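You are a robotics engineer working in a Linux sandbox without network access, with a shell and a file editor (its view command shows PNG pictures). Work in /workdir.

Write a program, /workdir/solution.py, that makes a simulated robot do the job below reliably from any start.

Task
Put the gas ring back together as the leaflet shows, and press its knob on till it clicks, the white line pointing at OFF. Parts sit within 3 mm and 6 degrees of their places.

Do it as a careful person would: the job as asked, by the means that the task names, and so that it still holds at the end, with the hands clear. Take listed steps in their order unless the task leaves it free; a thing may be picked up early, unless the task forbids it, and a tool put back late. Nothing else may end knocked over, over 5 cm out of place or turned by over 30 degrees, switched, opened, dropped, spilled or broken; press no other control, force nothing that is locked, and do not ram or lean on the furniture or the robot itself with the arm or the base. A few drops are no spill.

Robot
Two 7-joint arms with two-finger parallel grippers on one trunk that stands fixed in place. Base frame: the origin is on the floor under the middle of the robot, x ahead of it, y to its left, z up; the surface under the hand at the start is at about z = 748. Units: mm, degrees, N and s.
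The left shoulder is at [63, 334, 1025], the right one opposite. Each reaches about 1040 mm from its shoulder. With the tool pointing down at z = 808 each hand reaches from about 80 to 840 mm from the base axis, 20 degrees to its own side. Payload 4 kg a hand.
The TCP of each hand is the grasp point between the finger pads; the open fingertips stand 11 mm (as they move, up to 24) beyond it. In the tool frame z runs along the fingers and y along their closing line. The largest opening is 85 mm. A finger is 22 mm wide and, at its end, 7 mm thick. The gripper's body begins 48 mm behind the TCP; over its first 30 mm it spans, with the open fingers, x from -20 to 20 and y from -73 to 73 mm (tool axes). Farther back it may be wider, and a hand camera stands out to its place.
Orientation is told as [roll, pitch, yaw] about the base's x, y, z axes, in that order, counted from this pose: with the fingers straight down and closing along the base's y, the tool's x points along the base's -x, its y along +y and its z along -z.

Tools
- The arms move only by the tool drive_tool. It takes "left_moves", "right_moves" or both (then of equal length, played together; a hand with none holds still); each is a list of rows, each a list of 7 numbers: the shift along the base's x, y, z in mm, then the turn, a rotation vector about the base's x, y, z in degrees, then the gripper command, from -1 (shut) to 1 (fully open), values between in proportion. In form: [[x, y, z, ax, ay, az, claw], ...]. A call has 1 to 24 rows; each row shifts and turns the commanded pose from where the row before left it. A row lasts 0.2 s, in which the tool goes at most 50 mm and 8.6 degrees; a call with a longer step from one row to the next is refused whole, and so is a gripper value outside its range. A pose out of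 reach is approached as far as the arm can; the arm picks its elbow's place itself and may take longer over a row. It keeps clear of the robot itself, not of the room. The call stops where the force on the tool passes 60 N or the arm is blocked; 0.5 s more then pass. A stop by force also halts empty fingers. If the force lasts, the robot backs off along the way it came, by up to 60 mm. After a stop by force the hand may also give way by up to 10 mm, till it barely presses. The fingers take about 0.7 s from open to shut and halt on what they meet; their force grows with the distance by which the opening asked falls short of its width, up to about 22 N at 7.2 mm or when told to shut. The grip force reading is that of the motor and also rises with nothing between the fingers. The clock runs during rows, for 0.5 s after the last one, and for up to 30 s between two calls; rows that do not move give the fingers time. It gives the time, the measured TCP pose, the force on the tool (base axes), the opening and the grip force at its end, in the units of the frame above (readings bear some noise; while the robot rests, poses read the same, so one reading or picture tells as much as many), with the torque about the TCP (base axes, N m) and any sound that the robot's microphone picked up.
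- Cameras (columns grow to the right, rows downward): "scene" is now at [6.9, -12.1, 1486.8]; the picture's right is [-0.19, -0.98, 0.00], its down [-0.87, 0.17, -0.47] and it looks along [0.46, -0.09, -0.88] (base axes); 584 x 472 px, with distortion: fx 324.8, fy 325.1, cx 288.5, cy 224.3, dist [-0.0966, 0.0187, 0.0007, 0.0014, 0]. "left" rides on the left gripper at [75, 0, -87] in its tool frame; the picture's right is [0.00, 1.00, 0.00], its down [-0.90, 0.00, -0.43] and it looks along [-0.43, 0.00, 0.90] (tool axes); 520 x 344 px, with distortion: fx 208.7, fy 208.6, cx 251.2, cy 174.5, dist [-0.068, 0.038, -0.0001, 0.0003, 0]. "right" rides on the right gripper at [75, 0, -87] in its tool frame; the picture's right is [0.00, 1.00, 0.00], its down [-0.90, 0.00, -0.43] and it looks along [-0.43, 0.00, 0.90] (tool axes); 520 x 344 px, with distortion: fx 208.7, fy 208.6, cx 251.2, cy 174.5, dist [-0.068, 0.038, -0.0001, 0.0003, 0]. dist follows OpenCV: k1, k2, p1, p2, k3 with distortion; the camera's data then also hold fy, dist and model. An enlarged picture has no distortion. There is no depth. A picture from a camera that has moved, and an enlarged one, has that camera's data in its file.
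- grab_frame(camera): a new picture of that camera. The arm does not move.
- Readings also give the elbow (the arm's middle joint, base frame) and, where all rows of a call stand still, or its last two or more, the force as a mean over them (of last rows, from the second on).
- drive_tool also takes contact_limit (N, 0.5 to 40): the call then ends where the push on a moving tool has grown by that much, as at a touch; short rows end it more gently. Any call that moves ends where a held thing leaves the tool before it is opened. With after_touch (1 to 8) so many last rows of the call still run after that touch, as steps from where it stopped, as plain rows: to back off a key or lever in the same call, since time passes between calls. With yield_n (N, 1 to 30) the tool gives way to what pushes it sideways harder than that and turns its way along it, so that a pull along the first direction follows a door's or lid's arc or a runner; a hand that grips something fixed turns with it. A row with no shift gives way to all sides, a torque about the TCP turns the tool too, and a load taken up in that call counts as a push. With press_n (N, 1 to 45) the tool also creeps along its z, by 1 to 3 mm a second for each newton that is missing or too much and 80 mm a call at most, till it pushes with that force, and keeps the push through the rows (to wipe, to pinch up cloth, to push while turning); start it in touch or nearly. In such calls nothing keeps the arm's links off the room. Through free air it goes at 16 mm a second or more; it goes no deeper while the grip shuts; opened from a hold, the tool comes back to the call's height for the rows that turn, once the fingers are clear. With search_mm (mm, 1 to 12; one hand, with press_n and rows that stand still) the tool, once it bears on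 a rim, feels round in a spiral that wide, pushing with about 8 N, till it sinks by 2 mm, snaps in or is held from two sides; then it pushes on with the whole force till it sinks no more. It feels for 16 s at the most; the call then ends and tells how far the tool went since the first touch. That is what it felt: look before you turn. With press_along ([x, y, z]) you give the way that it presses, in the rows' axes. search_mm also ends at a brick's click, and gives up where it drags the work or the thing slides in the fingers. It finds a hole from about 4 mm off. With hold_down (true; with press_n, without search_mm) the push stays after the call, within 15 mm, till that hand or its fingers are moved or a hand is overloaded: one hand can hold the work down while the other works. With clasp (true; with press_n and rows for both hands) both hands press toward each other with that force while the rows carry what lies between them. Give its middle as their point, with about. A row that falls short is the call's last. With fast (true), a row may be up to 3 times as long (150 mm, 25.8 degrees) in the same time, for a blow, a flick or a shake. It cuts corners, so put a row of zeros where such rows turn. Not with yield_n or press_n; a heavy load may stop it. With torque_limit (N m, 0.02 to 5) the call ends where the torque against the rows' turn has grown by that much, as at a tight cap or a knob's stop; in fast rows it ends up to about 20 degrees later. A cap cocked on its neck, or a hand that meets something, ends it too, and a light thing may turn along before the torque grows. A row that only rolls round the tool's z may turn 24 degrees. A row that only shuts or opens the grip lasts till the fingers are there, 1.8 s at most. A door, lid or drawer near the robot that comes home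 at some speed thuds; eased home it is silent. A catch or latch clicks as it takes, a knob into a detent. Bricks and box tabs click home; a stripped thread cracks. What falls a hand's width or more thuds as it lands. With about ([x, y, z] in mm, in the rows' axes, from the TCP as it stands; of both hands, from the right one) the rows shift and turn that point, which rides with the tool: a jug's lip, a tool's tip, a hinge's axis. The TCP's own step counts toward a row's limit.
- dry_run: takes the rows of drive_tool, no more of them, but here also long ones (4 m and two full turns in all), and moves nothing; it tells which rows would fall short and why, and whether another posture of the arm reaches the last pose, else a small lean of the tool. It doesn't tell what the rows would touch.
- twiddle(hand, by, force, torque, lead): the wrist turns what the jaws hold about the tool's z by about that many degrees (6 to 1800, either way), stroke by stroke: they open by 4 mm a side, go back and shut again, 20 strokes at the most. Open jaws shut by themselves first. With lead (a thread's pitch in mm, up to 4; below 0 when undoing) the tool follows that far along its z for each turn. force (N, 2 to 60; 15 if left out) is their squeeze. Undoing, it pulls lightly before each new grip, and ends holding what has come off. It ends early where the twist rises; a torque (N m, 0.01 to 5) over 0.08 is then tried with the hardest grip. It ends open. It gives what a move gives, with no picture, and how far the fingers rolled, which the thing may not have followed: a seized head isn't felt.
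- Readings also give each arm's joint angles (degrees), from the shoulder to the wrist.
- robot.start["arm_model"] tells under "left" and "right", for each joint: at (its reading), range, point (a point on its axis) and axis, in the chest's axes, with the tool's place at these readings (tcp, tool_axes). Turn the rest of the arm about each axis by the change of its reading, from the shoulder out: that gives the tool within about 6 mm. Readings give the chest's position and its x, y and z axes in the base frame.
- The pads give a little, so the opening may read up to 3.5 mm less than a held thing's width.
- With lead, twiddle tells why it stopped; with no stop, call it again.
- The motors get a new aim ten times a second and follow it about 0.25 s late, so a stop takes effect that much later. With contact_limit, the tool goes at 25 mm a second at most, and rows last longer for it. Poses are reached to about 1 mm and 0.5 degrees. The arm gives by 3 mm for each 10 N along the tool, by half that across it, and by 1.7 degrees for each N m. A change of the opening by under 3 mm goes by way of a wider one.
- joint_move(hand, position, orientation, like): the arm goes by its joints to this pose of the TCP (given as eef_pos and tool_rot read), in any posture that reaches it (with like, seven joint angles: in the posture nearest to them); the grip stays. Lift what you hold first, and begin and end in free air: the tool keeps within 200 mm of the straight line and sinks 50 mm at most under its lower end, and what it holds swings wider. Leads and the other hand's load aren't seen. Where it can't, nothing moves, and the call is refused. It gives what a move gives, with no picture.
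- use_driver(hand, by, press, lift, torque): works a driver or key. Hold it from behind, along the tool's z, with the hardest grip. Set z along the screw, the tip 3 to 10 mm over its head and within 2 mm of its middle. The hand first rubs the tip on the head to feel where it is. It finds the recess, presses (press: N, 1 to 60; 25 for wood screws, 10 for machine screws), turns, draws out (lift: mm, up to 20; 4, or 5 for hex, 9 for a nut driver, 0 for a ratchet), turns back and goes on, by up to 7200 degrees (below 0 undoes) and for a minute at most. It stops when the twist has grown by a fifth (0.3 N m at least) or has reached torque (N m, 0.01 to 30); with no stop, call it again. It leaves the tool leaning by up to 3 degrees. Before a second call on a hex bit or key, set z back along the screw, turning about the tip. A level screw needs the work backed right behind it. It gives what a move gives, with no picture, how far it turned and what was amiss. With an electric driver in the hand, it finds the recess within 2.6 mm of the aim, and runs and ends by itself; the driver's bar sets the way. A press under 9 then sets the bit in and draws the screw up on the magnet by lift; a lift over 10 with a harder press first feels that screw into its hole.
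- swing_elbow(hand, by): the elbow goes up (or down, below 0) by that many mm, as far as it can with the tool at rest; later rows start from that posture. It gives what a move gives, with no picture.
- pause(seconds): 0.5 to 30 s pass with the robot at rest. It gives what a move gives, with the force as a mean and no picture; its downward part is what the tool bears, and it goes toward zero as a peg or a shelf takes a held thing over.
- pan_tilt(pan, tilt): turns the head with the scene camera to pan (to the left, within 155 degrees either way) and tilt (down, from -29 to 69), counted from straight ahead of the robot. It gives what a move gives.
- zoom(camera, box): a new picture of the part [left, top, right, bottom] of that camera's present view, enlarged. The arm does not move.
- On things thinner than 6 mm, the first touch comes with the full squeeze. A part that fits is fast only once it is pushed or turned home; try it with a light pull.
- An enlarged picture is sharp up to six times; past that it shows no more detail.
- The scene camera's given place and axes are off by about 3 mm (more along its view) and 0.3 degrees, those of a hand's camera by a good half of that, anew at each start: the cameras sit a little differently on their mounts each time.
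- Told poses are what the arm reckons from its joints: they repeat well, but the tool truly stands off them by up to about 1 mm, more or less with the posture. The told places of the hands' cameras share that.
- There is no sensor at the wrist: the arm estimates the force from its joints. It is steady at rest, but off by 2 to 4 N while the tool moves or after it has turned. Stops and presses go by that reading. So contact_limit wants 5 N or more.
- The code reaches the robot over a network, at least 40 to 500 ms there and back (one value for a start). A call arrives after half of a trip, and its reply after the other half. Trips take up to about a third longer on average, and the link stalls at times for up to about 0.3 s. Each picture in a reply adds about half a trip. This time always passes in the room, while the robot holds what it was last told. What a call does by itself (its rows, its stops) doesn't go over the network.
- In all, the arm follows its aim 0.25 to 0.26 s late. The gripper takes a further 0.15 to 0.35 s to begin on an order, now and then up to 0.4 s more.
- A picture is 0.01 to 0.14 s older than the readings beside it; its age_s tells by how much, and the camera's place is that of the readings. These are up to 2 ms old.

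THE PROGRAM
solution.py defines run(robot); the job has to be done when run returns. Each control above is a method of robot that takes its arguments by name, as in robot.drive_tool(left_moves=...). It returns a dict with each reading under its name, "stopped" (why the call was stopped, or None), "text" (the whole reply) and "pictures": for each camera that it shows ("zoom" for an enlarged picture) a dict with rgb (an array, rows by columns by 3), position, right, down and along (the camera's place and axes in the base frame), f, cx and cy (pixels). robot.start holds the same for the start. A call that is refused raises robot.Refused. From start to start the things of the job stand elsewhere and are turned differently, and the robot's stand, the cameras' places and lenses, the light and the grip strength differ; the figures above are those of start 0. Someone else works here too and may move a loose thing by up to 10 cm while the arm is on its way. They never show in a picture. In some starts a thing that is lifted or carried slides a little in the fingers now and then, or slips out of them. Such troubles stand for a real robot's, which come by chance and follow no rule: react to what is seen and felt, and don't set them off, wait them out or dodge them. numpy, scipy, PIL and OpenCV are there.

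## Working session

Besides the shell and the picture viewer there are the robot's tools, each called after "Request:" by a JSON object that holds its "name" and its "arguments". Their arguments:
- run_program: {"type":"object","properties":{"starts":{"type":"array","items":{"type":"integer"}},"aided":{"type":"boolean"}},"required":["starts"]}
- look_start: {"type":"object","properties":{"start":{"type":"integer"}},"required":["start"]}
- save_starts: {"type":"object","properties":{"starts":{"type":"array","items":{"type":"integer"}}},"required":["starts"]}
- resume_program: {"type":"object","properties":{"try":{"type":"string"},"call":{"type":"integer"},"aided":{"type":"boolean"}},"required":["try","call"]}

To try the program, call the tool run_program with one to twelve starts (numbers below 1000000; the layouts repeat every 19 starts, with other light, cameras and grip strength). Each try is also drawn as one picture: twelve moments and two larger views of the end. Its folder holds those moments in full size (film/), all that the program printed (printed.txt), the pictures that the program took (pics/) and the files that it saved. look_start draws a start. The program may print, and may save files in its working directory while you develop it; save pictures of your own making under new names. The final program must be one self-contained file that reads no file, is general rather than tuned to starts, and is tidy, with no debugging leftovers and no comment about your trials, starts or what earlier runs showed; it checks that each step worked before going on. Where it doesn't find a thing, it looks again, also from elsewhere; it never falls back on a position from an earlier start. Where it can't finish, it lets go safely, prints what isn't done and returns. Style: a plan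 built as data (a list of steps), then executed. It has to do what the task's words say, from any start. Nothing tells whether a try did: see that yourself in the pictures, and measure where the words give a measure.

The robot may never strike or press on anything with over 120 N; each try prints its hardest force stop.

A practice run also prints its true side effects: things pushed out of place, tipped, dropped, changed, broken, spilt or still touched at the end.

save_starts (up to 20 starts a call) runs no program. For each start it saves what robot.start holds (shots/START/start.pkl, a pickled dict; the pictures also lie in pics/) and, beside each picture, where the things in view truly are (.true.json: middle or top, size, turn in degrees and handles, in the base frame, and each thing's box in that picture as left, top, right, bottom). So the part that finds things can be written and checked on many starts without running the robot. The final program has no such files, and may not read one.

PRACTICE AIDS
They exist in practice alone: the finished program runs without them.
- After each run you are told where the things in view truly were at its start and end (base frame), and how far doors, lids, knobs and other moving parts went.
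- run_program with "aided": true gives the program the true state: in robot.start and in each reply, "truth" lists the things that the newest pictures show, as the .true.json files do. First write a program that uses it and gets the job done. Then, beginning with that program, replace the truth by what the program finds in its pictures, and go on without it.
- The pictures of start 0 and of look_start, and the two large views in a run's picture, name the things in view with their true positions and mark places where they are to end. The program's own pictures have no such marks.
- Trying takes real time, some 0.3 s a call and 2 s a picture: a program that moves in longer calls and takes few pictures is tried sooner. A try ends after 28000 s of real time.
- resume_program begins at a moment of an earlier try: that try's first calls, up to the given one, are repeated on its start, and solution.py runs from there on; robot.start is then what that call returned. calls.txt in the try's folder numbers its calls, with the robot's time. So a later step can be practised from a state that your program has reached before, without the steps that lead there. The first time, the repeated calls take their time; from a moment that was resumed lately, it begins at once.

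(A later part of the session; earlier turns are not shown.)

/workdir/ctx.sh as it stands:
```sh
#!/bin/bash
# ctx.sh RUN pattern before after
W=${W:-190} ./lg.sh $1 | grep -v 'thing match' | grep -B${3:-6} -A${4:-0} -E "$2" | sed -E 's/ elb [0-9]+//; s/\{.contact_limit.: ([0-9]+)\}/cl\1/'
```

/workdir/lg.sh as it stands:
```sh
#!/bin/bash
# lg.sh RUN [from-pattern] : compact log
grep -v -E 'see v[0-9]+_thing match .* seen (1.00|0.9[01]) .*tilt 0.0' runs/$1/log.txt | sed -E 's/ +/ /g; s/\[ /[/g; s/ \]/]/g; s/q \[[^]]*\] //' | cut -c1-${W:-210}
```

```bash
cd /workdir; W=170 ./lg.sh 026_start61 | grep -E 'knob|SETB' | grep -v misfit | head -36; echo; W=170 ./ctx.sh 026_start63 'SETBACK' 3 0
```

```text
[24.9] see v011_locate_knob match 0.36 seen 1.00 [436.58 325.7 768.19] yaw 35.9 tilt 39.9 d [4.19 2.73 11.19] [18.36 -36.19 34.37]
[24.9] see v012_locate_knob match 0.43 seen 0.98 [400.64 -449.2 760.65] yaw -173.0 tilt 33.5 d [-3.75 23.83 3.65] [-5.37 49.69 -165.89]
[24.9] see v013_locate_knob match 0.26 seen 1.00 [312.61 311.58 764.7] yaw -136.5 tilt 25.5 d [0.22 0.61 7.7] [32.33 -3.53 -133.72]
[24.9] see v014_locate_knob match 0.24 seen 1.00 [311.25 154.36 760.57] yaw 93.8 tilt 35.9 d [-13.13 -2.61 3.57] [33.07 22.72 90.37]
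[24.9] see v015_locate_knob match 0.22 seen 1.00 [312.91 -297.95 756.48] yaw 1.4 tilt 18.0 d [4.52 23.08 -0.52] [8.12 -16.04 1.39]
[24.9] see v016_locate_knob match 0.30 seen 0.91 [559.14 33.42 819.54] yaw 112.7 tilt 17.8 d [-1.07 -0.07 -3.47] [10.94 -17.99 111.63]
[24.9] see v017_locate_knob match 0.31 seen 0.94 [548.57 -104.9 822.18] yaw -116.2 tilt 20.2 d [-3.68 1.37 -0.84] [-13.57 -19.95 -114.76]
[24.9] see v018_locate_knob match 0.27 seen 1.00 [420.52 37.27 821.45] yaw 122.5 tilt 8.3 d [-3.91 -3.96 -1.53] [10.12 -1.02 122.29]
[24.9] see v019_locate_knob match 0.25 seen 1.00 [524.98 -101.67 850.36] yaw 121.1 tilt 10.8 d [-3.53 -0.75 -0.66] [10.4 -8.03 120.63]
[24.9] see v020_locate_knob match 0.25 seen 1.00 [412.06 -101.21 821.13] yaw 109.0 tilt 10.3 d [-2.42 -2.78 -1.85] [9.23 7.75 108.62]
[298.0] MOVE knob right gripcost 1.5 w 10.8 pick [390.12 -482.18 791.34] 1 [34. -16.] strain 1.8 crowd 0.0 place -3 [-1. -20.] strain 3.3 crowd 1.0 cpu 0.2
[307.1] see v106_locate_knob match 0.15 seen 1.00 [394.16 -465.88 756.12] yaw -130.2 tilt 38.1 d [-0.9 -6.65 -1.53] [-53. 12.59 50.64]
[307.1] SETBACK it is not where it was
[316.1] see v110_locate_knob match 0.05 seen 1.00 [411.51 -449.13 753.81] yaw 82.8 tilt 3.5 d [16.45 10.1 -3.84] [-30.03 22.43 -102.01]
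[316.1] see v111_locate_knob match 0.34 seen 1.00 [419.01 313.11 760.12] yaw 18.7 tilt 8.1 d [-5.46 -1.76 3.12] [3.74 7.2 18.69]
[316.1] see v112_locate_knob match 0.25 seen 1.00 [304.22 301.6 759.38] yaw 40.9 tilt 16.6 d [-0.25 -1.27 2.38] [-10.61 -13.19 40.64]
[316.1] see v113_locate_knob match 0.23 seen 1.00 [306.81 148.93 755.25] yaw -73.2 tilt 36.5 d [-9.65 2.06 -1.75] [-12.58 36.94 -70.53]
[316.1] see v114_locate_knob match 0.19 seen 1.00 [304.66 -314.23 758.67] yaw 1.5 tilt 18.1 d [4.2 14.9 1.67] [-9.83 -15.21 1.53]
[316.1] see v115_locate_knob match 0.14 seen 1.00 [306.89 243.47 748.23] yaw 159.8 tilt 6.6 d [4.43 -3.4 -8.77] [-3.35 8.72 159.51]
[316.1] see v116_locate_knob match 0.23 seen 1.00 [397.25 -88.54 880.78] yaw 54.9 tilt 24.5 d [16.4 8.08 1.82] [10.6 -23.12 54.06]
[316.1] see v117_locate_knob match 0.26 seen 0.99 [409.19 26.89 855.03] yaw 2.8 tilt 19.4 d [8.67 -3.53 4.06] [-17.83 -7.57 2.76]
[316.1] see v118_locate_knob match 0.30 seen 0.92 [410.07 -93.67 853.65] yaw 125.8 tilt 33.8 d [9.48 8.15 2.68] [-20.74 35.93 121.44]
[316.1] see v119_locate_knob match 0.32 seen 0.78 [526.19 -107.99 857.96] yaw -54.2 tilt 36.1 d [5.81 1.02 6.95] [-37.31 2.77 -52.39]
[316.1] see v120_locate_knob match 0.58 seen 0.89 [453.6 -52.85 881.11] yaw 136.4 tilt 51.0 d [-9.99 0.65 2.12] [61.41 19.1 125.27]
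[316.1] MOVE knob left gripcost 9.8 w 10.8 pick [478.03 -46.71 913.22] 145 [-17. 27.] strain 1.1 crowd inf place 177 [-2. -30.] strain 0.9 crowd 0.9 cpu 1.0
[352.7] see v121_locate_knob match 0.34 seen 0.84 [478.71 -42.69 874.95] yaw -28.7 tilt 36.8 d [25.11 10.16 -6.16] [-20.47 -2.22 -164.34]
[352.7] SETBACK it is not where it was
[359.4] see v125_locate_knob match 0.30 seen 0.85 [470.87 -49.99 872.14] yaw 100.4 tilt 8.2 d [17.27 2.86 -8.97] [-12.07 -48.78 -37.25]
[359.4] see v126_locate_knob match 0.33 seen 1.00 [420.76 314.27 756.63] yaw 13.6 tilt 8.2 d [-3.53 -0.56 -0.37] [2.48 7.79 13.54]
[359.4] see v127_locate_knob match 0.26 seen 1.00 [303.46 300.78 761.34] yaw 45.9 tilt 18.3 d [-0.83 -2.05 4.34] [-7.9 -17.07 45.47]
[359.4] see v128_locate_knob match 0.24 seen 1.00 [307.95 146.78 755.42] yaw -82.4 tilt 29.8 d [-8.34 -0.06 -1.58] [-18.37 26.83 -80.43]
[359.4] see v129_locate_knob match 0.25 seen 1.00 [306.37 247.95 754.2] yaw 175.0 tilt 17.1 d [8.08 1.12 -2.8] [-26.06 0.49 173.12]
[359.4] see v130_locate_knob match 0.25 seen 1.00 [303.9 -337.96 758.98] yaw -121.4 tilt 50.6 d [3.61 -8.79 1.98] [-60.79 0.2 -112.07]
[359.4] see v131_locate_knob match 0.30 seen 0.96 [523.6 -107.84 860.35] yaw -59.6 tilt 33.3 d [3.33 1.21 9.34] [-34.79 -1.48 -57.87]
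[359.4] see v132_locate_knob match 0.18 seen 1.00 [387.68 -98.25 875.89] yaw -1.6 tilt 7.8 d [6.94 -1.43 -3.06] [-4.54 -6.38 -1.56]
[359.4] see v133_locate_knob match 0.57 seen 0.88 [453.41 -52.89 881.37] yaw 136.3 tilt 50.9 d [-10.02 0.72 2.38] [61.3 19.22 125.24]

[51.0] l 1 cl10 at [476.68 -79.9 791.33] err [-0.66 -0.19 0.47] [-0.1 -0.04 0.2] F [0.1, 0.1, -0.2] w 20.3 tw -60 
[52.3] l 1 at [476.68 -79.8 791.13] err [-0.66 -0.09 0.27] [-0.1 -0.04 0.2] F [0.7, 0.7, -0.5] w 3.9 tw -60 
[53.5] l 3 at [477.78 -79.8 811.43] err [0.44 -0.09 0.57] [-0.08 0.05 0.2] F [0.7, 0.3, -3.7] w 3.9 tw -60 
[53.5] SETBACK it slipped out of the fingers
--
[80.2] see v025_locate_drip_dish match 0.71 seen 0.89 [545.21 -96.85 759.24] yaw -0.0 tilt 0.4 d [3.77 -1.38 -1.15] [-0.18 -0.64 -0.]
[81.7] l 3 at [470.85 -79.01 820.3] err [-0.21 -1.64 0.29] [-0.08 0.29 -0.1] F [0.8, 0.2, -0.5] w 19.9 tw -60 
[81.7] see v026_locate_drip_dish match 0.14 seen 0.82 [551.39 -111.39 766.02] yaw 0.0 tilt 6.8 d [6.18 -14.54 6.78] [4.18 5.3 0.05]
[81.7] SETBACK it is not where it was
--
[112.6] r 3 at [491.41 -217.62 813.46] err [-0.21 0.44 2.04] [0.06 0.15 0.1] F [-0.2, -0.4, -2.9] w 2.3 tw -60 
[116.8] r 18 at [485.41 62.98 902.56] err [0.4 0.51 0.92] [0.15 -0.27 0.2] F [-0.7, -1.8, -2.0] w 2.7 tw -58 
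[116.8] see v041_follow_drip_dish match 0.20 seen 0.78 [503.64 133.68 863.92] yaw 30.1 tilt 1.0 d [-1.58 -3.15 -6.28] [-1.09 0.28 -0.]
[116.8] SETBACK it is not between the fingers as it should be
```

```bash
cd /workdir && ls && wc -l src/*.py && cat build.sh && cat src/c_plan.py
```

```text
__pycache__
build.sh
ctx.sh
dev
lg.sh
mont.py
pics
runs
shots
solution.py
src
start0
xlib.py
  444 src/a_shapes.py
  216 src/b_vision.py
  174 src/c_plan.py
  206 src/d_hand.py
  524 src/e_job.py
   77 src/z_debug.py
 1641 total
#!/bin/bash
cd /workdir
if [ "$1" = final ]; then cat src/[a-e]_*.py > solution.py; else cat src/[a-e]_*.py src/z_debug.py $2 > solution.py; fi
python -m py_compile solution.py && wc -l solution.py
# -------------------------------------------------------------------------- parts and plan

DOWN = turn(Y * 180)
STEEP_TILTS = (8, 15, 22, 29, 36)
GREY, DARK, BRASS = (-0.5, -1.0), (-1.0, -0.3), (0.0, 1.0)


@dataclass(frozen=True, eq=False)
class Grip:
    tool: np.ndarray     # the tool's pose in the part's frame
    width: float         # the opening that holds the part
    opening: float       # the opening to come and to leave with
    cost: float
    flat: bool           # whether the pads lie on flat faces, which turns the part square to them
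    gap: float           # how far over its seat to let go, lest a finger rub on what lies below


def grips(width, opening, tip, angles, offsets=((0, 0),), leans=(0, 10, 20), cost=0.0, flat=False,
          gap=0.0):
    """Grips with the fingertips that high, turned round the part and leaning in its plane."""
    result = []
    for angle, offset, lean in product(angles, offsets, sorted({*leans, *np.negative(leans)})):
        overhead = max(lean - 10, 0) / 6         # from right above, the camera cannot tell tilt
        for rise in sorted({share * 11 * np.sin(np.radians(abs(lean))) for share in (0.3, 1.0)}):
            tool = (turn(Z * angle) @ shift(*offset, tip + rise) @ turn(Y * lean) @ DOWN
                    @ shift(z=-fingertip(width)))
            result.append(Grip(tool, width, opening,
                               cost + abs(lean) / 15 + overhead + (rise / 2.5) ** 2, flat, gap))
    return result


@dataclass(frozen=True, eq=False)
class Part:
    name: str
    shape: Shape
    radius: float
    height: float
    period: float        # the turn after which it looks the same; 0 if it is round
    tilts: tuple         # how far it may lie tilted
    probe: tuple         # its tint, and (radius on it, radius off it, height) to compare at
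    grips: list

    def surround(self, pose, margin):
        """Points that enclose the part at this pose."""
        ring = compass(12) * (norm(self.shape.edges[:, :2], axis=1).max() + margin)
        return apply(pose, np.vstack([ring - Z * margin / 2, ring + Z * (self.height + margin / 2)]))

    def aligned(self, pose, model):
        """Of the poses that look like this one, the one that is turned most like the model."""
        angle = heading(inv(pose) @ model)
        return pose @ turn(Z * (angle - wrapped(angle, self.period) if self.period else angle))

    def spots(self, views, places):
        """The places, out of these, at which the views show something like this part."""
        scores = np.zeros(len(places))
        for view in views:
            shown = view.shows(places, 0)
            if shown.any():
                middle = places[shown].mean(0)
                edges = np.max([agreement(self.shape, shift(*middle) @ turn(Z * angle),
                                          places[shown] - middle, view, 3.0)
                                for angle in range(0, self.period % 360 or 1, 15)], axis=0)
                score = contrast(view, places[shown], self.probe) + 4 * edges
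                scores[shown] = np.maximum(scores[shown], score)
        return peaks(places, scores, 25)

    def locate(self, view, guess, cover, reach, depth=4.0, propped=False):
        """Its pose within reach of the guessed place, however it is turned and tilted.

        A propped part leans on something, and so lies steeper and higher than the guess."""
        grain, middle = max(1.0, self.radius / 40), shift(z=self.height / 2)
        slack, bias = (10, 10, depth, 10, 10, 10), 0.0 if propped else 0.0015
        turns = np.arange(0, self.period or 1, np.clip(220 * grain / self.radius, 5, 15))
        tilts = [way * tilt for tilt in (STEEP_TILTS if propped else (0, *self.tilts))
                 for way in compass(tilt // 2 + 3 if tilt else 1)]
        place = (guess @ middle)[:3, 3]
        rise = propped * 0.8 * self.radius * (view.eye - place) / (view.eye - place)[2]
        poses = [shift(*place + rise * np.sin(np.radians(norm(tilt)))) @ turn(tilt)
                 @ turn(Z * angle) @ inv(middle) for tilt, angle in product(tilts, turns)]
        offsets = lattice(centred(reach, 1.4 * grain), centred(reach, 1.4 * grain), [0])
        poses = scan(self.shape, [guess] + poses, offsets, view, 1.2 * grain, cover, keep=10)
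        found = best_fit(self.shape, [guess] + poses, view, cover, 1.3 * grain, slack, Z, bias)
        found = self.retilted(view, found, cover, slack, Z, bias)
        found = self.respun(view, found, cover, slack, 180, guess, 0.0)
        return replace(found, pose=self.aligned(found.pose, guess))

    def follow(self, view, guess, cover, tool, play=0):
        """Its pose when it may have slid and swivelled between the fingers of this tool.

        Play is how far it may have moved toward either finger."""
        grain, slack, up = max(0.8, self.radius / 60), (5,) * 6, guess[:3, 2]
        pivot = tool @ shift(z=15)
        poses = [pivot @ turn(Y * swivel) @ turn(Z * roll) @ inv(pivot) @ guess
                 for swivel, roll in product(centred(36, 3), centred(6 * (self.radius > 40), 3))]
        offsets = lattice(centred(10, grain), sorted({-play, 0, play}), centred(10, grain))
        poses = scan(self.shape, poses, offsets @ tool[:3, :3].T, view, grain, cover, keep=4)
        found = best_fit(self.shape, [guess] + poses, view, cover, 1.2 * grain, slack, up, 0.003)
        found = self.retilted(view, found, cover, slack, up, 0.003)
        found = self.respun(view, found, cover, slack, 24, guess, 0.006)
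        return replace(found, pose=self.aligned(found.pose, guess))

    def retilted(self, view, found, cover, slack, up, bias):
        """A disc looks alike at two tilts: try the other one, and the expected one, too."""
        top, axis = shift(z=0.7 * self.height), found.pose[:3, 2]
        sight = view.eye - found.pose[:3, 3]
        mirrored = 2 * (axis @ sight) / (sight @ sight) * sight - axis
        poses = [nudged(found.pose @ top, spin=turn_between(axis, other)) @ inv(top)
                 for other in (axis, up, mirrored) if angle_between(other, up) < 50]
        return best_fit(self.shape, poses, view, cover, 0.9, slack, up, bias)

    def respun(self, view, found, cover, slack, reach, guess, bias):
        """The sighting with the turn about the part's own axis that shows the most of it.

        The bias counts against each of the first degrees of turn away from the guess."""
        def merit(sighting):
            away = min(abs(heading(inv(guess) @ sighting.pose)), 8)
            return (sighting.match - 0.2) * sighting.extent ** 0.5 * (1 - bias * away)

        if self.period < 360 or not found.seen:
            return found
        poses = [found.pose @ turn(Z * angle) for angle in centred(reach, 3)]
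        offsets = lattice(centred(2.1, 0.7), centred(2.1, 0.7), [0])
        fits = [fit(self.shape, pose, view, cover, 0.8, slack)
                for pose in scan(self.shape, poses, offsets, view, 0.7, cover)]
        return max([found] + fits, key=merit)


ALL_ROUND, QUARTERS, FAR_LEANS = range(0, 360, 15), range(0, 360, 90), (0, 10, 20, 30, 40)
ALONG_AN_ARM = ((0, 68.4), (0, -68.4))
CASE, BODY, BOARD, LEAFLET = case_shape(), body_shape(), board_shape(), leaflet_shape()
DISH = Part("drip dish", dish_shape(), 78, 13.4, 0, (6, 12), (GREY, [(60, 95, 4), (60, 28, 2)]),
            grips(4.3, 20, 5.5, ALL_ROUND, ((0, 76.5), (0, -76.5)), (0, 8, 16)))
HEAD = Part("burner head", head_shape(), 28, 22, 360, (12, 24), (GREY, [(22, 48, 14)]),
            grips(56.0, 71, 3.0, range(135, 226, 15), leans=FAR_LEANS)
            + grips(56.0, 71, 3.0, range(-45, 46, 15), leans=FAR_LEANS, cost=4)
            + grips(34.4, 48, 16.8, ALL_ROUND, leans=(0,), cost=8))
CROWN = Part("flame crown", crown_shape(), 29, 17, 0, (12, 24), (BRASS, [(24, 42, 12)]),
             grips(58.1, 71, 2.0, ALL_ROUND, leans=FAR_LEANS))
CAP = Part("burner cap", cap_shape(), 28.5, 11, 0, (10, 20), (DARK, [(10, 40, 8), (22, 40, 8)]),
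           grips(56.9, 70, 1.6, ALL_ROUND, leans=(0, 10, 20, 30)))
SUPPORT = Part("pan support", support_shape(), 103, 62, 90, (4,),
               (DARK, [(98, 116, 22), (98, 80, 22)]),
               grips(68.9, 85, 42.0, QUARTERS, ALONG_AN_ARM, (0, 10), gap=6.5)
               + grips(68.9, 85, 39.5, QUARTERS, ALONG_AN_ARM, (0, 10), cost=1, gap=9.0)
               + grips(68.9, 85, 45.6, QUARTERS, ALONG_AN_ARM, (0,), cost=8, gap=2.9))
TRIVET = Part("trivet", trivet_shape(), 48, 12, 90, (8, 16), (GREY, [(45, 60, 9), (45, 30, 9)]),
              grips(6.0, 19, 2.5, QUARTERS, ((19, 0), (-19, 0))))
KNOB = Part("knob", knob_shape(), 17, 28, 360, (12, 24, 36), (DARK, [(11, 30, 12)]),
            grips(10.8, 26, 15.0, [180], leans=(0, 10, 20, 30), flat=True)
            + grips(10.8, 26, 15.0, [0], leans=(0, 10, 20, 30), cost=4, flat=True)
            + grips(32.5, 46, 4.0, ALL_ROUND, leans=FAR_LEANS, cost=8))
SEARCH_ORDER = (DISH, SUPPORT, CROWN, HEAD, TRIVET, CAP, KNOB)


@dataclass(frozen=True, eq=False)
class Step:
    part: Part
    seat: np.ndarray     # the part's place in the body's frame
    entry: float         # how far over the seat it meets what guides it
    on: Part = None      # the part that centres it, if not the body
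    press: tuple = ()    # the forces with which to press it on, in turn, till it clicks


PLAN = [
    Step(DISH, shift(), entry=8),
    Step(HEAD, shift(z=8.2) @ turn(Z * -90), entry=27),
    Step(CROWN, shift(z=23.7), entry=6, on=HEAD),
    Step(CAP, shift(z=35.7), entry=6, on=CROWN),
    Step(SUPPORT, turn(Z * 45), entry=4),
    Step(TRIVET, shift(z=54.3), entry=8, on=SUPPORT),
    Step(KNOB, shift(*SHAFT, 2), entry=12, press=(20, 30, 40)),
]
```

```bash
cd /workdir && cat src/e_job.py
```

```text
# ------------------------------------------------------------------------------------- job

BODY_TOP = TABLE_Z + BOARD_HEIGHT + BODY_HEIGHT
ARM_ERROR = 1.4
SURE, LIKELY, FAINT = 0.5, 0.38, 0.3             # how well edges must match
FAR, NEAR = 60.0, 30.0                           # how far from a grip the hand stops to look
ATTEMPTS = 8


@dataclass(frozen=True, eq=False)
class Move:
    """A way to carry out a step."""
    hand: Hand
    grip: Grip
    turn: float          # which of the part's like-looking turns it gets on the seat


@dataclass
class Load:
    """A part in the fingers."""
    part: Part
    move: Move
    held: np.ndarray     # its pose in the tool frame
    source: np.ndarray   # the tool's pose when it was gripped

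    @property
    def gap(self):
        """The grip's gap, less the way that the part has slid down in the fingers."""
        grip = self.move.grip
        return grip.gap and max(grip.gap + grip.tool[2, 3] - inv(self.held)[2, 3], 0)


def crowding(obstacles, tool, grip):
    """How near the gripper comes to the obstacles at this pose and on the way to it."""
    opened = gripper_points(grip.opening)
    points = np.vstack([gripper_points(grip.width), opened, opened[::3] - 25 * Z])
    gaps = obstacles.distance(apply(tool, points))
    near = np.maximum(1 - gaps / 10, 0) ** 2
    return np.inf if gaps.min() < 0.7 else 0.15 * near.sum() + 3 * near.max()


class Job:
    def __init__(self, robot):
        self.robot = robot
        self.hands = [Hand(robot, "left"), Hand(robot, "right")]
        self.body = self.board = self.leaflet = None
        self.loose = {}                          # part: pose in the base frame
        self.placed = {}                         # part: pose in the body's frame
        self.hints = {}                          # part: where it was last seen or let go
        self.misses = []                         # (part, place) where a hand looked in vain
        self.scene_error = np.zeros(3)           # from the head camera's places to the hands'
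        self.prepared = False
        self.load = None

    # ------------------------------------------------------------------------- the world

    def assembly(self, but=None):
        parts = [(part.shape, pose) for part, pose in self.placed.items() if part is not but]
        return Shape((BODY, np.eye(4)), *parts)

    def case(self):
        """The assembly with only those edges that tell how the body is turned."""
        shape = self.assembly()
        shape.edges = CASE.edges
        return shape

    def obstacles(self, but=None):
        things = [(part.shape, pose) for part, pose in self.loose.items() if part is not but]
        if self.leaflet is not None:
            things.append((LEAFLET, self.leaflet))
        return Shape((self.assembly(but), self.body), *things)

    def over_ground(self, points, margin):
        """How far the lowest point is over the table or the board, taken that much wider."""
        heights = points[:, 2] - TABLE_Z
        if self.board is not None:
            inside = abs(apply(inv(self.board), points)[:, :2]) < BOARD_HALF + margin
            heights = heights - BOARD_HEIGHT * inside.all(1)
        return heights.min()

    def grounded(self, part, pose, way):
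        """The pose moved a little along that way, so that the part rests on the ground."""
        lying_flat = angle_between(pose[:3, 2], Z) < 3
        for depth in centred(14, 0.5):
            lowered = nudged(pose, way * depth / -way[2])
            points = lowered[None, :3, 3] if lying_flat else apply(lowered, part.shape.edges[:, :3])
            if self.over_ground(points, 4 if lying_flat else -4) < 0.5:
                return lowered
        return pose

    def seat(self, step, angle=0.0):
        """The part's place in the base frame, halfway to the middle of the part that carries it."""
        centre = self.placed[step.on][:2, 3] / 2 if step.on else (0, 0)
        return self.body @ shift(*centre) @ step.seat @ turn(Z * angle)

    # ------------------------------------------------------------------ the head camera

    def scene(self, points):
        camera = nudged(camera_pose(self.lens), self.scene_error)
        picture = enlarge(self.robot, "scene", self.lens, camera, points)
        return View(picture["rgb"], nudged(camera_pose(picture), self.scene_error), picture["f"],
                    (picture["cx"], picture["cy"]))

    def clear_view(self, pan=0, tilt=58):
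        """Take the arms out of the head camera's way, and turn it."""
        for hand in self.hands:
            hand.rest()
        self.robot.pan_tilt(pan=pan, tilt=tilt)
        self.lens = self.robot.grab_frame(camera="scene")["pictures"]["scene"]

    def survey(self, wanted):
        """Find the body and all that is not yet on it, from several sides if need be."""
        self.hints.update(self.loose)
        self.loose = {}
        for pan, tilt in ((0, 58), (-25, 52), (25, 52), (0, 68)):
            self.clear_view(pan, tilt)
            if self.find_furniture():
                self.find_parts(wanted, wide=pan != 0)
                if wanted in self.loose:
                    return
        raise Setback("the gas ring is not in sight" if self.body is None else "it is not in sight")

    def find_furniture(self):
        """Find the body, the board under it and the leaflet behind it."""
        view = self.scene(np.vstack([lattice((150, 800), (-650, 650), [TABLE_Z]),
                                     lattice([1000], (-400, 400), [1020])]))

        def search(shape, middle, turns, reach, grain, cover=None):
            offsets = lattice(*[centred(way, 1.3 * grain) for way in reach], [0])
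            poses = scan(shape, [middle @ turn(Z * angle) for angle in turns], offsets, view, grain,
                         cover, keep=6)
            found = best_fit(shape, poses, view, cover, grain, (10, 10, 0.1, 0.1, 0.1, 5))
            return found.pose if found.match > FAINT and found.seen > 0.3 else None

        body = search(self.case(), shift(520, 0, BODY_TOP), range(0, 360, 4), (240, 330), 5)
        if body is None:
            return False
        self.body, cover = at_height(body, BODY_TOP), Shape((self.assembly(), body))
        x, y, _ = apply(body, (-35, 0, 0))
        board = search(BOARD, shift(x, y, TABLE_Z + BOARD_HEIGHT), centred(20, 1), (150, 150), 5, cover)
        self.board = self.board if board is None else at_height(board, TABLE_Z + BOARD_HEIGHT)
        leaflet = search(LEAFLET, shift(x + 240, y, TABLE_Z), centred(30, 2), (160, 240), 7, cover)
        self.leaflet = self.leaflet if leaflet is None else leaflet
        return True

    def find_parts(self, wanted, wide):
        """Look closely at what resembles a missing part, till each is found."""
        x, y, _ = apply(self.body, (-35, 0, 0))
        depth, length = (330, 750) if wide else (260, 560)
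        tiles = [self.scene(lattice((x - depth, x + depth), (y + side - 260, y + side + 260), [TABLE_Z]))
                 for side in np.linspace(260 - length, length - 260, 4 if wide else 3)]
        ground = lattice(x + centred(depth, 4), y + centred(length, 4), [TABLE_Z + 9])
        ground = ground[BODY.distance(apply(inv(self.body), ground + 30 * Z)) > 0]
        on_top = apply(self.body, lattice(centred(144, 4) - 35, centred(124, 4), (2, 30, 58)))

        def guesses(part, cover):
            if part in self.hints:
                yield self.hints[part]
            for places in (ground, on_top):
                spots = part.spots(tiles, places)
                hidden = cover.hides(spots + Z * 12, tiles[0].eye, 5 * (part.radius < 40))
                yield from (shift(*spot) for spot in spots[~hidden][:5])

        def sightings(part, cover):
            for guess in guesses(part, cover):
                yield part.locate(self.scene(part.surround(guess, 32)), guess, cover, 15)
            for guess in guesses(part, cover) if part is wanted else ():
                reach = 15 + part.radius / 3
                view = self.scene(part.surround(guess, 17 + reach))
                yield part.locate(view, guess, cover, reach, depth=12, propped=True)

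        for part in SEARCH_ORDER:
            if part in self.placed or part in self.loose:
                continue
            best = Sighting(None, LIKELY, 0, 0)
            for found in sightings(part, self.obstacles()):
                found.match -= 0.1 * sum(missed is part and norm((found.pose[:3, 3] - place)[:2]) < 20
                                         for missed, place in self.misses)
                if found.match > best.match and found.seen > 0.3:
                    best = found
                if best.match > SURE:
                    break
            if best.pose is not None:
                self.loose[part] = self.grounded(part, best.pose, best.pose[:3, 3] - tiles[0].eye)

    def inspect(self):
        """Look at the whole ring again; return the parts that have left their seats."""
        view = self.scene(apply(self.body, lattice((-190, 120), (-130, 130), (0, 70))))
        self.body = fit(self.assembly(), self.body, view, None, 2.5, (5, 5, 5, 0.1, 0.1, 2)).pose
        astray = []
        for step in PLAN[:len(self.placed)]:
            part, pose = step.part, self.body @ self.placed[step.part]
            view = self.scene(part.surround(pose, 15))
            found = fit(part.shape, pose, view, self.obstacles(part), 1.0, (2, 2, 0.1, 0.5, 0.5, 3))
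            aside, _, tilt, twist = self.misfit(step, found.pose)
            if found.seen > 0.3 and (found.match < 0.3 or aside > 4 or max(tilt, twist) > 6):
                astray.append(part)
        return astray

    # ----------------------------------------------------------------- the hand cameras

    def measure_body(self, hand, around, cover=None, reach=0.0):
        """Measure the body with what is on it, in a picture of the place around that point."""
        assembly = self.assembly()
        points = apply(self.body, np.vstack([compass(12) * 112, compass(8) * 45 + around]))
        view, _ = hand.look(points)
        if exposed(assembly, self.body, view, cover)[3] < 0.15:
            return
        offsets = lattice(centred(reach, 2), centred(reach, 2), [0])
        poses = [self.body] + scan(assembly, [self.body], offsets, view, 2.0, cover, keep=int(reach > 0))
        found = best_fit(assembly, poses, view, cover, 1.4, (8, 8, 3, 0.3, 0.3, 3))
        if found.match < FAINT:
            raise Setback("the gas ring is not where it was")
        sight, error = apply(found.pose, around) - view.eye, found.pose[2, 3] - BODY_TOP
        excess = error - np.clip(error, -ARM_ERROR, ARM_ERROR)       # pictures tell depth least well
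        self.body = nudged(found.pose, -excess * sight / sight[2])

    def measure_loose(self, hand, part, guess):
        view, _ = hand.look(part.surround(guess, 22))
        found = part.locate(view, guess, self.obstacles(part), 14, depth=8)
        if found.match < LIKELY or found.seen < 0.25:
            self.misses.append((part, guess[:3, 3]))
            raise Setback("it is not where it was")
        return found.pose

    def measure_near(self, hand, part, guess, play=0):
        """The part's pose in or just before the fingers, and the tool's pose at that moment."""
        view, tool = hand.look(part.surround(guess, 10))
        found = part.follow(view, guess, self.obstacles(part), tool, play)
        if found.match < LIKELY:
            raise Setback("it is not between the fingers as it should be")
        return found.pose, tool

    def prepare(self):
        """Calibrate the hand cameras, and the head camera against one of them."""
        for hand in self.hands:
            if hand.mount is MOUNT:
                hand.calibrate()
        over = shift(*apply(self.body, (-40, 0, 0))[:2], CRUISE_HEIGHT)
        hand = min(self.hands, key=lambda h: norm(over[:3, 3] - h.shoulder + (0, 100 * -h.sign, 0)))
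        hand.move(*self.route(hand, over @ turn(Z * (180 + hand.bearing(over @ DOWN))) @ DOWN))
        before = self.body
        self.measure_body(hand, (*SHAFT, 0), reach=16)
        error = difference(self.body, before)[0] * (1, 1, 0)
        if norm(error) < 16:
            self.scene_error = self.scene_error + error
            self.loose = {part: nudged(pose, error) for part, pose in self.loose.items()}
            self.board, self.leaflet = (pose if pose is None else nudged(pose, error)
                                        for pose in (self.board, self.leaflet))
        self.prepared = True

    # ------------------------------------------------------------------------- planning

    def route(self, hand, goal, load=None):
        """Goals for going up, across and down, clear of everything."""
        points, start = gripper_points(FULL_OPENING)[::2], hand.aim
        lowest = max(goal[2, 3], start[2, 3] + 30 if load else CRUISE_HEIGHT)
        if load:
            points = np.vstack([points, apply(load.held, load.part.shape.edges[::3, :3])])
        obstacles = self.obstacles()
        for rise, back in sorted(product(range(0, 181, 15), (0, 60, 120)), key=sum):
            first = at_height(start, max(lowest + rise, start[2, 3]))
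            across = [first, at_height(goal, lowest + rise)]
            if back:
                across[1:1] = [nudged(pose, -X * back) for pose in across]
            poses = [pose for pose in hand.path(across, 25, 12) if pose[2, 3] > lowest + rise - 0.1]
            if all(obstacles.distance(apply(pose, points)).min() > 14 for pose in poses):
                return across + [goal]
        raise Setback("there is no clear way for the arm")

    def hover(self, step, height):
        """The tool's pose with the held part that high over its seat."""
        return nudged(self.seat(step, self.load.move.turn), Z * height) @ inv(self.load.held)

    def moves(self, step, pose, failed):
        """The ways to do the step with the part at this pose, the easiest and roomiest first."""
        part, obstacles = step.part, self.obstacles(step.part)
        turns = np.arange(0, 360, part.period or 15)

        def effort(hand, grip):
            tool = pose @ grip.tool
            way, spin = difference(backed(tool, FAR), hand.aim)
            repeats = sum((move.hand is hand and norm(difference(tool, before)[1]) < 25)
                          + (move.grip.gap == grip.gap) for move, before in failed)
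            return (grip.cost + max(hand.strain(tool), hand.strain(backed(tool, FAR)))
                    + min((norm(way) + norm(spin)) / 40, 1) + 1.5 * repeats)

        picks = [(effort(hand, grip), hand, grip) for hand, grip in product(self.hands, part.grips)]
        found, bound = [], np.inf
        for cost, hand, grip in sorted(picks, key=lambda pick: pick[0]):
            if cost >= bound or len(found) > 300:
                break
            tool = pose @ grip.tool
            points = apply(tool, np.vstack([gripper_points(grip.width), gripper_points(grip.opening)]))
            if self.over_ground(points, 1) < 0.5:
                continue
            cost += sum(1.5 for margin in (3, 5, 8) if self.over_ground(points, margin) < 0.5)
            cost += crowding(obstacles, tool, grip)
            ends = {angle: self.seat(step, angle) @ shift(z=grip.gap) @ grip.tool for angle in turns}
            strains = sorted((hand.strain(backed(ends[angle], 45)), angle) for angle in turns)
            for strain, angle in strains[:8]:
                if cost + strain < bound:
                    total = cost + strain + crowding(obstacles, ends[angle], grip)
                    found += [(total, Move(hand, grip, angle))] * bool(total < np.inf)
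                    bound = min(bound, total + 6)
        return [move for _, move in sorted(found, key=lambda entry: entry[0])]

    def choose(self, step, failed):
        """The best move that the arm can really make; the part may lie higher than it seemed."""
        pose, tried = self.grounded(step.part, self.loose[step.part], -Z), []
        for move in chain.from_iterable(self.moves(step, nudged(pose, Z * lift), failed)
                                        for lift in (0, 1.5, 3, 6, 9)):
            tool = self.loose[step.part] @ move.grip.tool
            if any(hand is move.hand and norm(difference(tool, other)[1]) < 14 for hand, other in tried):
                continue
            tried.append((move.hand, tool))
            for hand in self.hands:
                if hand is not move.hand:
                    hand.rest()
            end = self.seat(step, move.turn) @ move.grip.tool
            top = end[2, 3] + 50
            carry = [tool, at_height(tool, top), at_height(end, top), end]
            if move.hand.reaches(self.route(move.hand, backed(tool, FAR)) + carry):
                return move
            if len(tried) > 25:
                break
        raise Setback("neither hand can grip it and bring it to its place")

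    # --------------------------------------------------------------------------- acting

    def approach(self, step, failed):
        """Bring the open fingers just over the part, following it if it is not where it was."""
        part, way = step.part, FAR
        for _ in range(6):
            if way == FAR:
                move = self.choose(step, failed)
            hand, expected = move.hand, self.loose[part]
            hand.opening, goal = move.grip.opening, backed(expected @ move.grip.tool, way)
            offset, spin = difference(goal, hand.pose)
            if norm(offset) < 45 and norm(spin) < 30:
                hand.move(goal, stride=15)
            else:
                hand.move(*self.route(hand, goal))
            self.loose[part] = self.measure_loose(hand, part, expected)
            offset, spin = difference(self.loose[part], expected)
            steady = norm(offset) < 9 and norm(spin) < 7
            if steady and way == NEAR:
                break
            way = NEAR if steady else FAR
        return move

    def pick(self, step, move):
        part, hand, grip = step.part, move.hand, move.grip
        goal = self.loose[part] @ grip.tool
        if norm(difference(backed(goal, NEAR), hand.pose)[0]) > 2:
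            hand.move(backed(goal, NEAR - 2), stride=10)
        try:
            if hand.feel(goal, 4, 10) > 2.5:
                hand.feel(goal, 2, 10)
            self.loose[part], tool = self.measure_near(hand, part, self.loose[part])
            goal = self.loose[part] @ grip.tool
            offset, spin = difference(goal, tool)
            if norm(offset) > 6 or norm(spin) > 8:
                raise Setback("the fingers did not get round it")
            if norm(offset) > 1:
                hand.feel(nudged(hand.aim, difference(goal, hand.aim)[0]), 2, 10)
            held = inv(hand.pose) @ self.loose[part]
            hand.open_to(0)
            if not hand.holding or abs(hand.read("grip_width") - grip.width) > 2.8:
                raise Setback("the fingers missed it")
        except Setback:
            hand.withdraw(grip.opening)
            raise
        self.load = Load(part, move, held, hand.aim)
        self.hints[part] = self.loose.pop(part)

    def gauge(self, step):
        """Measure the held part and the body; return how far the part is from its seat."""
        load, hand = self.load, self.load.move.hand
        if not hand.holding:
            raise Setback("it slipped out of the fingers")
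        play = int(abs(hand.read("grip_width") - load.move.grip.width) / 2)
        pose, tool = self.measure_near(hand, step.part, hand.pose @ load.held, play)
        if load.move.grip.flat:
            pose = pose @ turn(Z * heading(inv(pose) @ tool @ inv(load.move.grip.tool)))
        load.held = inv(tool) @ pose
        self.measure_body(hand, step.seat[:3, 3], Shape((step.part.shape, pose)))
        return self.misfit(step, pose)

    def misfit(self, step, pose):
        """The part's way from its seat: sideways, upward, in tilt and in turn."""
        seat = self.seat(step)
        local = inv(seat) @ step.part.aligned(pose, seat)
        return norm(local[:2, 3]), local[2, 3], angle_between(local[:3, 2], Z), abs(heading(local))

    def line_up(self, step):
        """Bring the held part right over its seat."""
        hand, grip = self.load.move.hand, self.load.move.grip
        for height in (7, 5, 3.5, 2.5):
            if angle_between(inv(self.load.held)[:3, 2], grip.tool[:3, 2]) > 16:
                raise Setback("it has swivelled in the fingers")
            hand.move(self.hover(step, max(step.entry + height, self.load.gap)), stride=10)
            aside, _, tilt, twist = self.gauge(step)
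            if aside < 0.6 and tilt < 1.2 and twist < 0.5 * 98 / (step.part.radius + 40):
                return

    def lower(self, step, height):
        """Lower the held part toward that height over its seat, till a touch really stops it."""
        hand, before = self.load.move.hand, np.inf
        for _ in range(3):
            left = hand.feel(self.hover(step, height), 1.5, 8)
            if left < 3 or left > before - 2 or self.gauge(step)[2] > 4:
                break
            before = left
        return left < 3

    def press_home(self, step):
        """Press the held part on, harder each time, till it clicks."""
        hand = self.load.move.hand
        hand.clicked = False
        if not self.lower(step, 5):
            hand.drive([hand.aim] * 3, press_n=10, search_mm=3, press_along=[0, 0, -1])
        for force in step.press:
            up = self.misfit(step, hand.pose @ self.load.held)[1]
            if up < 8 and not hand.clicked:
                hand.feel(at_height(hand.aim, hand.pose[2, 3] - up - 0.55 * force), 1.2, force)
        hand.ease()

    def place(self, step):
        """Carry the held part over, set it on its seat and let go."""
        load, hand = self.load, self.load.move.hand
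        hand.move(nudged(hand.aim, 20 * Z), stride=7)
        high = self.hover(step, max(step.entry + 18, 48 - step.seat[2, 3]))
        hand.move(*self.route(hand, high, load), stride=25)
        self.gauge(step)
        for _ in range(4):
            self.line_up(step)
            if step.press:
                self.press_home(step)
            else:
                self.lower(step, load.gap or -0.8)
            if step.press and hand.clicked:
                return self.let_go()
            aside, up, tilt, _ = self.gauge(step)
            if not step.press and aside < 2 and up < load.gap + 2.5 and tilt < 3.5:
                return self.let_go()
            hand.move(at_height(hand.aim, hand.pose[2, 3] + step.entry + 8 - up), stride=5)
            self.gauge(step)
        raise Setback("it does not go onto its seat")

    def let_go(self):
        load, self.load = self.load, None
        self.loose[load.part] = load.move.hand.pose @ load.held
        load.move.hand.withdraw(load.move.grip.opening)

    def check(self, step, hand):
        """Look whether the part sits in its place, and count it to the assembly if so."""
        part = step.part
        pose = self.loose[part] = self.measure_near(hand, part, self.loose[part])[0]
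        self.measure_body(hand, step.seat[:3, 3], Shape((part.shape, pose)))
        aside, up, tilt, twist = self.misfit(step, pose)
        if aside > 2.5 or not -4.5 < up < 2.5 or tilt > 4.5 or twist > 4.5:
            return False
        local = inv(self.body) @ self.loose.pop(part)
        self.placed[part] = shift(*local[:2, 3], step.seat[2, 3]) @ turn(Z * heading(local))
        return True

    def put_back(self):
        """Set a part that is still held down where it came from."""
        if self.load and self.load.move.hand.holding:
            hand = self.load.move.hand
            hand.move(*self.route(hand, nudged(self.load.source, 30 * Z), self.load), stride=25)
            hand.feel(self.load.source, 2, 8)
            self.let_go()
        self.load = None

    def attempt(self, step, failed):
        """Try a step once; failed collects the grips that have been tried for it."""
        if not self.prepared:
            self.prepare()
        move = self.approach(step, failed)
        failed.append((move, self.loose[step.part] @ move.grip.tool))
        on_seat = self.misfit(step, self.loose[step.part])[0] < 5
        if on_seat and not step.press and self.check(step, move.hand):
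            return
        self.pick(step, move)
        self.place(step)
        if not self.check(step, move.hand):
            raise Setback("it does not sit right")

    def carry_out(self, step):
        """Do a step, looking afresh after each setback; return whether it is done."""
        failed = []
        for count in range(ATTEMPTS):
            try:
                if count or step.part not in self.loose:
                    self.put_back()
                    self.survey(step.part)
                self.attempt(step, failed)
                return True
            except (Setback, self.robot.Refused) as setback:
                print(f"{step.part.name}: {setback}")
        return False

    def finish(self):
        """Let go, take the hands away and return the parts that sit in their places."""
        astray = []
        try:
            self.put_back()
            self.clear_view()
            astray = self.inspect() if self.placed else []
        except (Setback, self.robot.Refused) as setback:
            print(setback)
        return [part for part in self.placed if part not in astray]


def run(robot):
    job = Job(robot)
    for step in PLAN:
        if not job.carry_out(step):
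            break
    done = job.finish()
    missing = [step.part.name for step in PLAN if step.part not in done]
    print("Not done: " + ", ".join(missing) if missing else "The gas ring is put together.")
```

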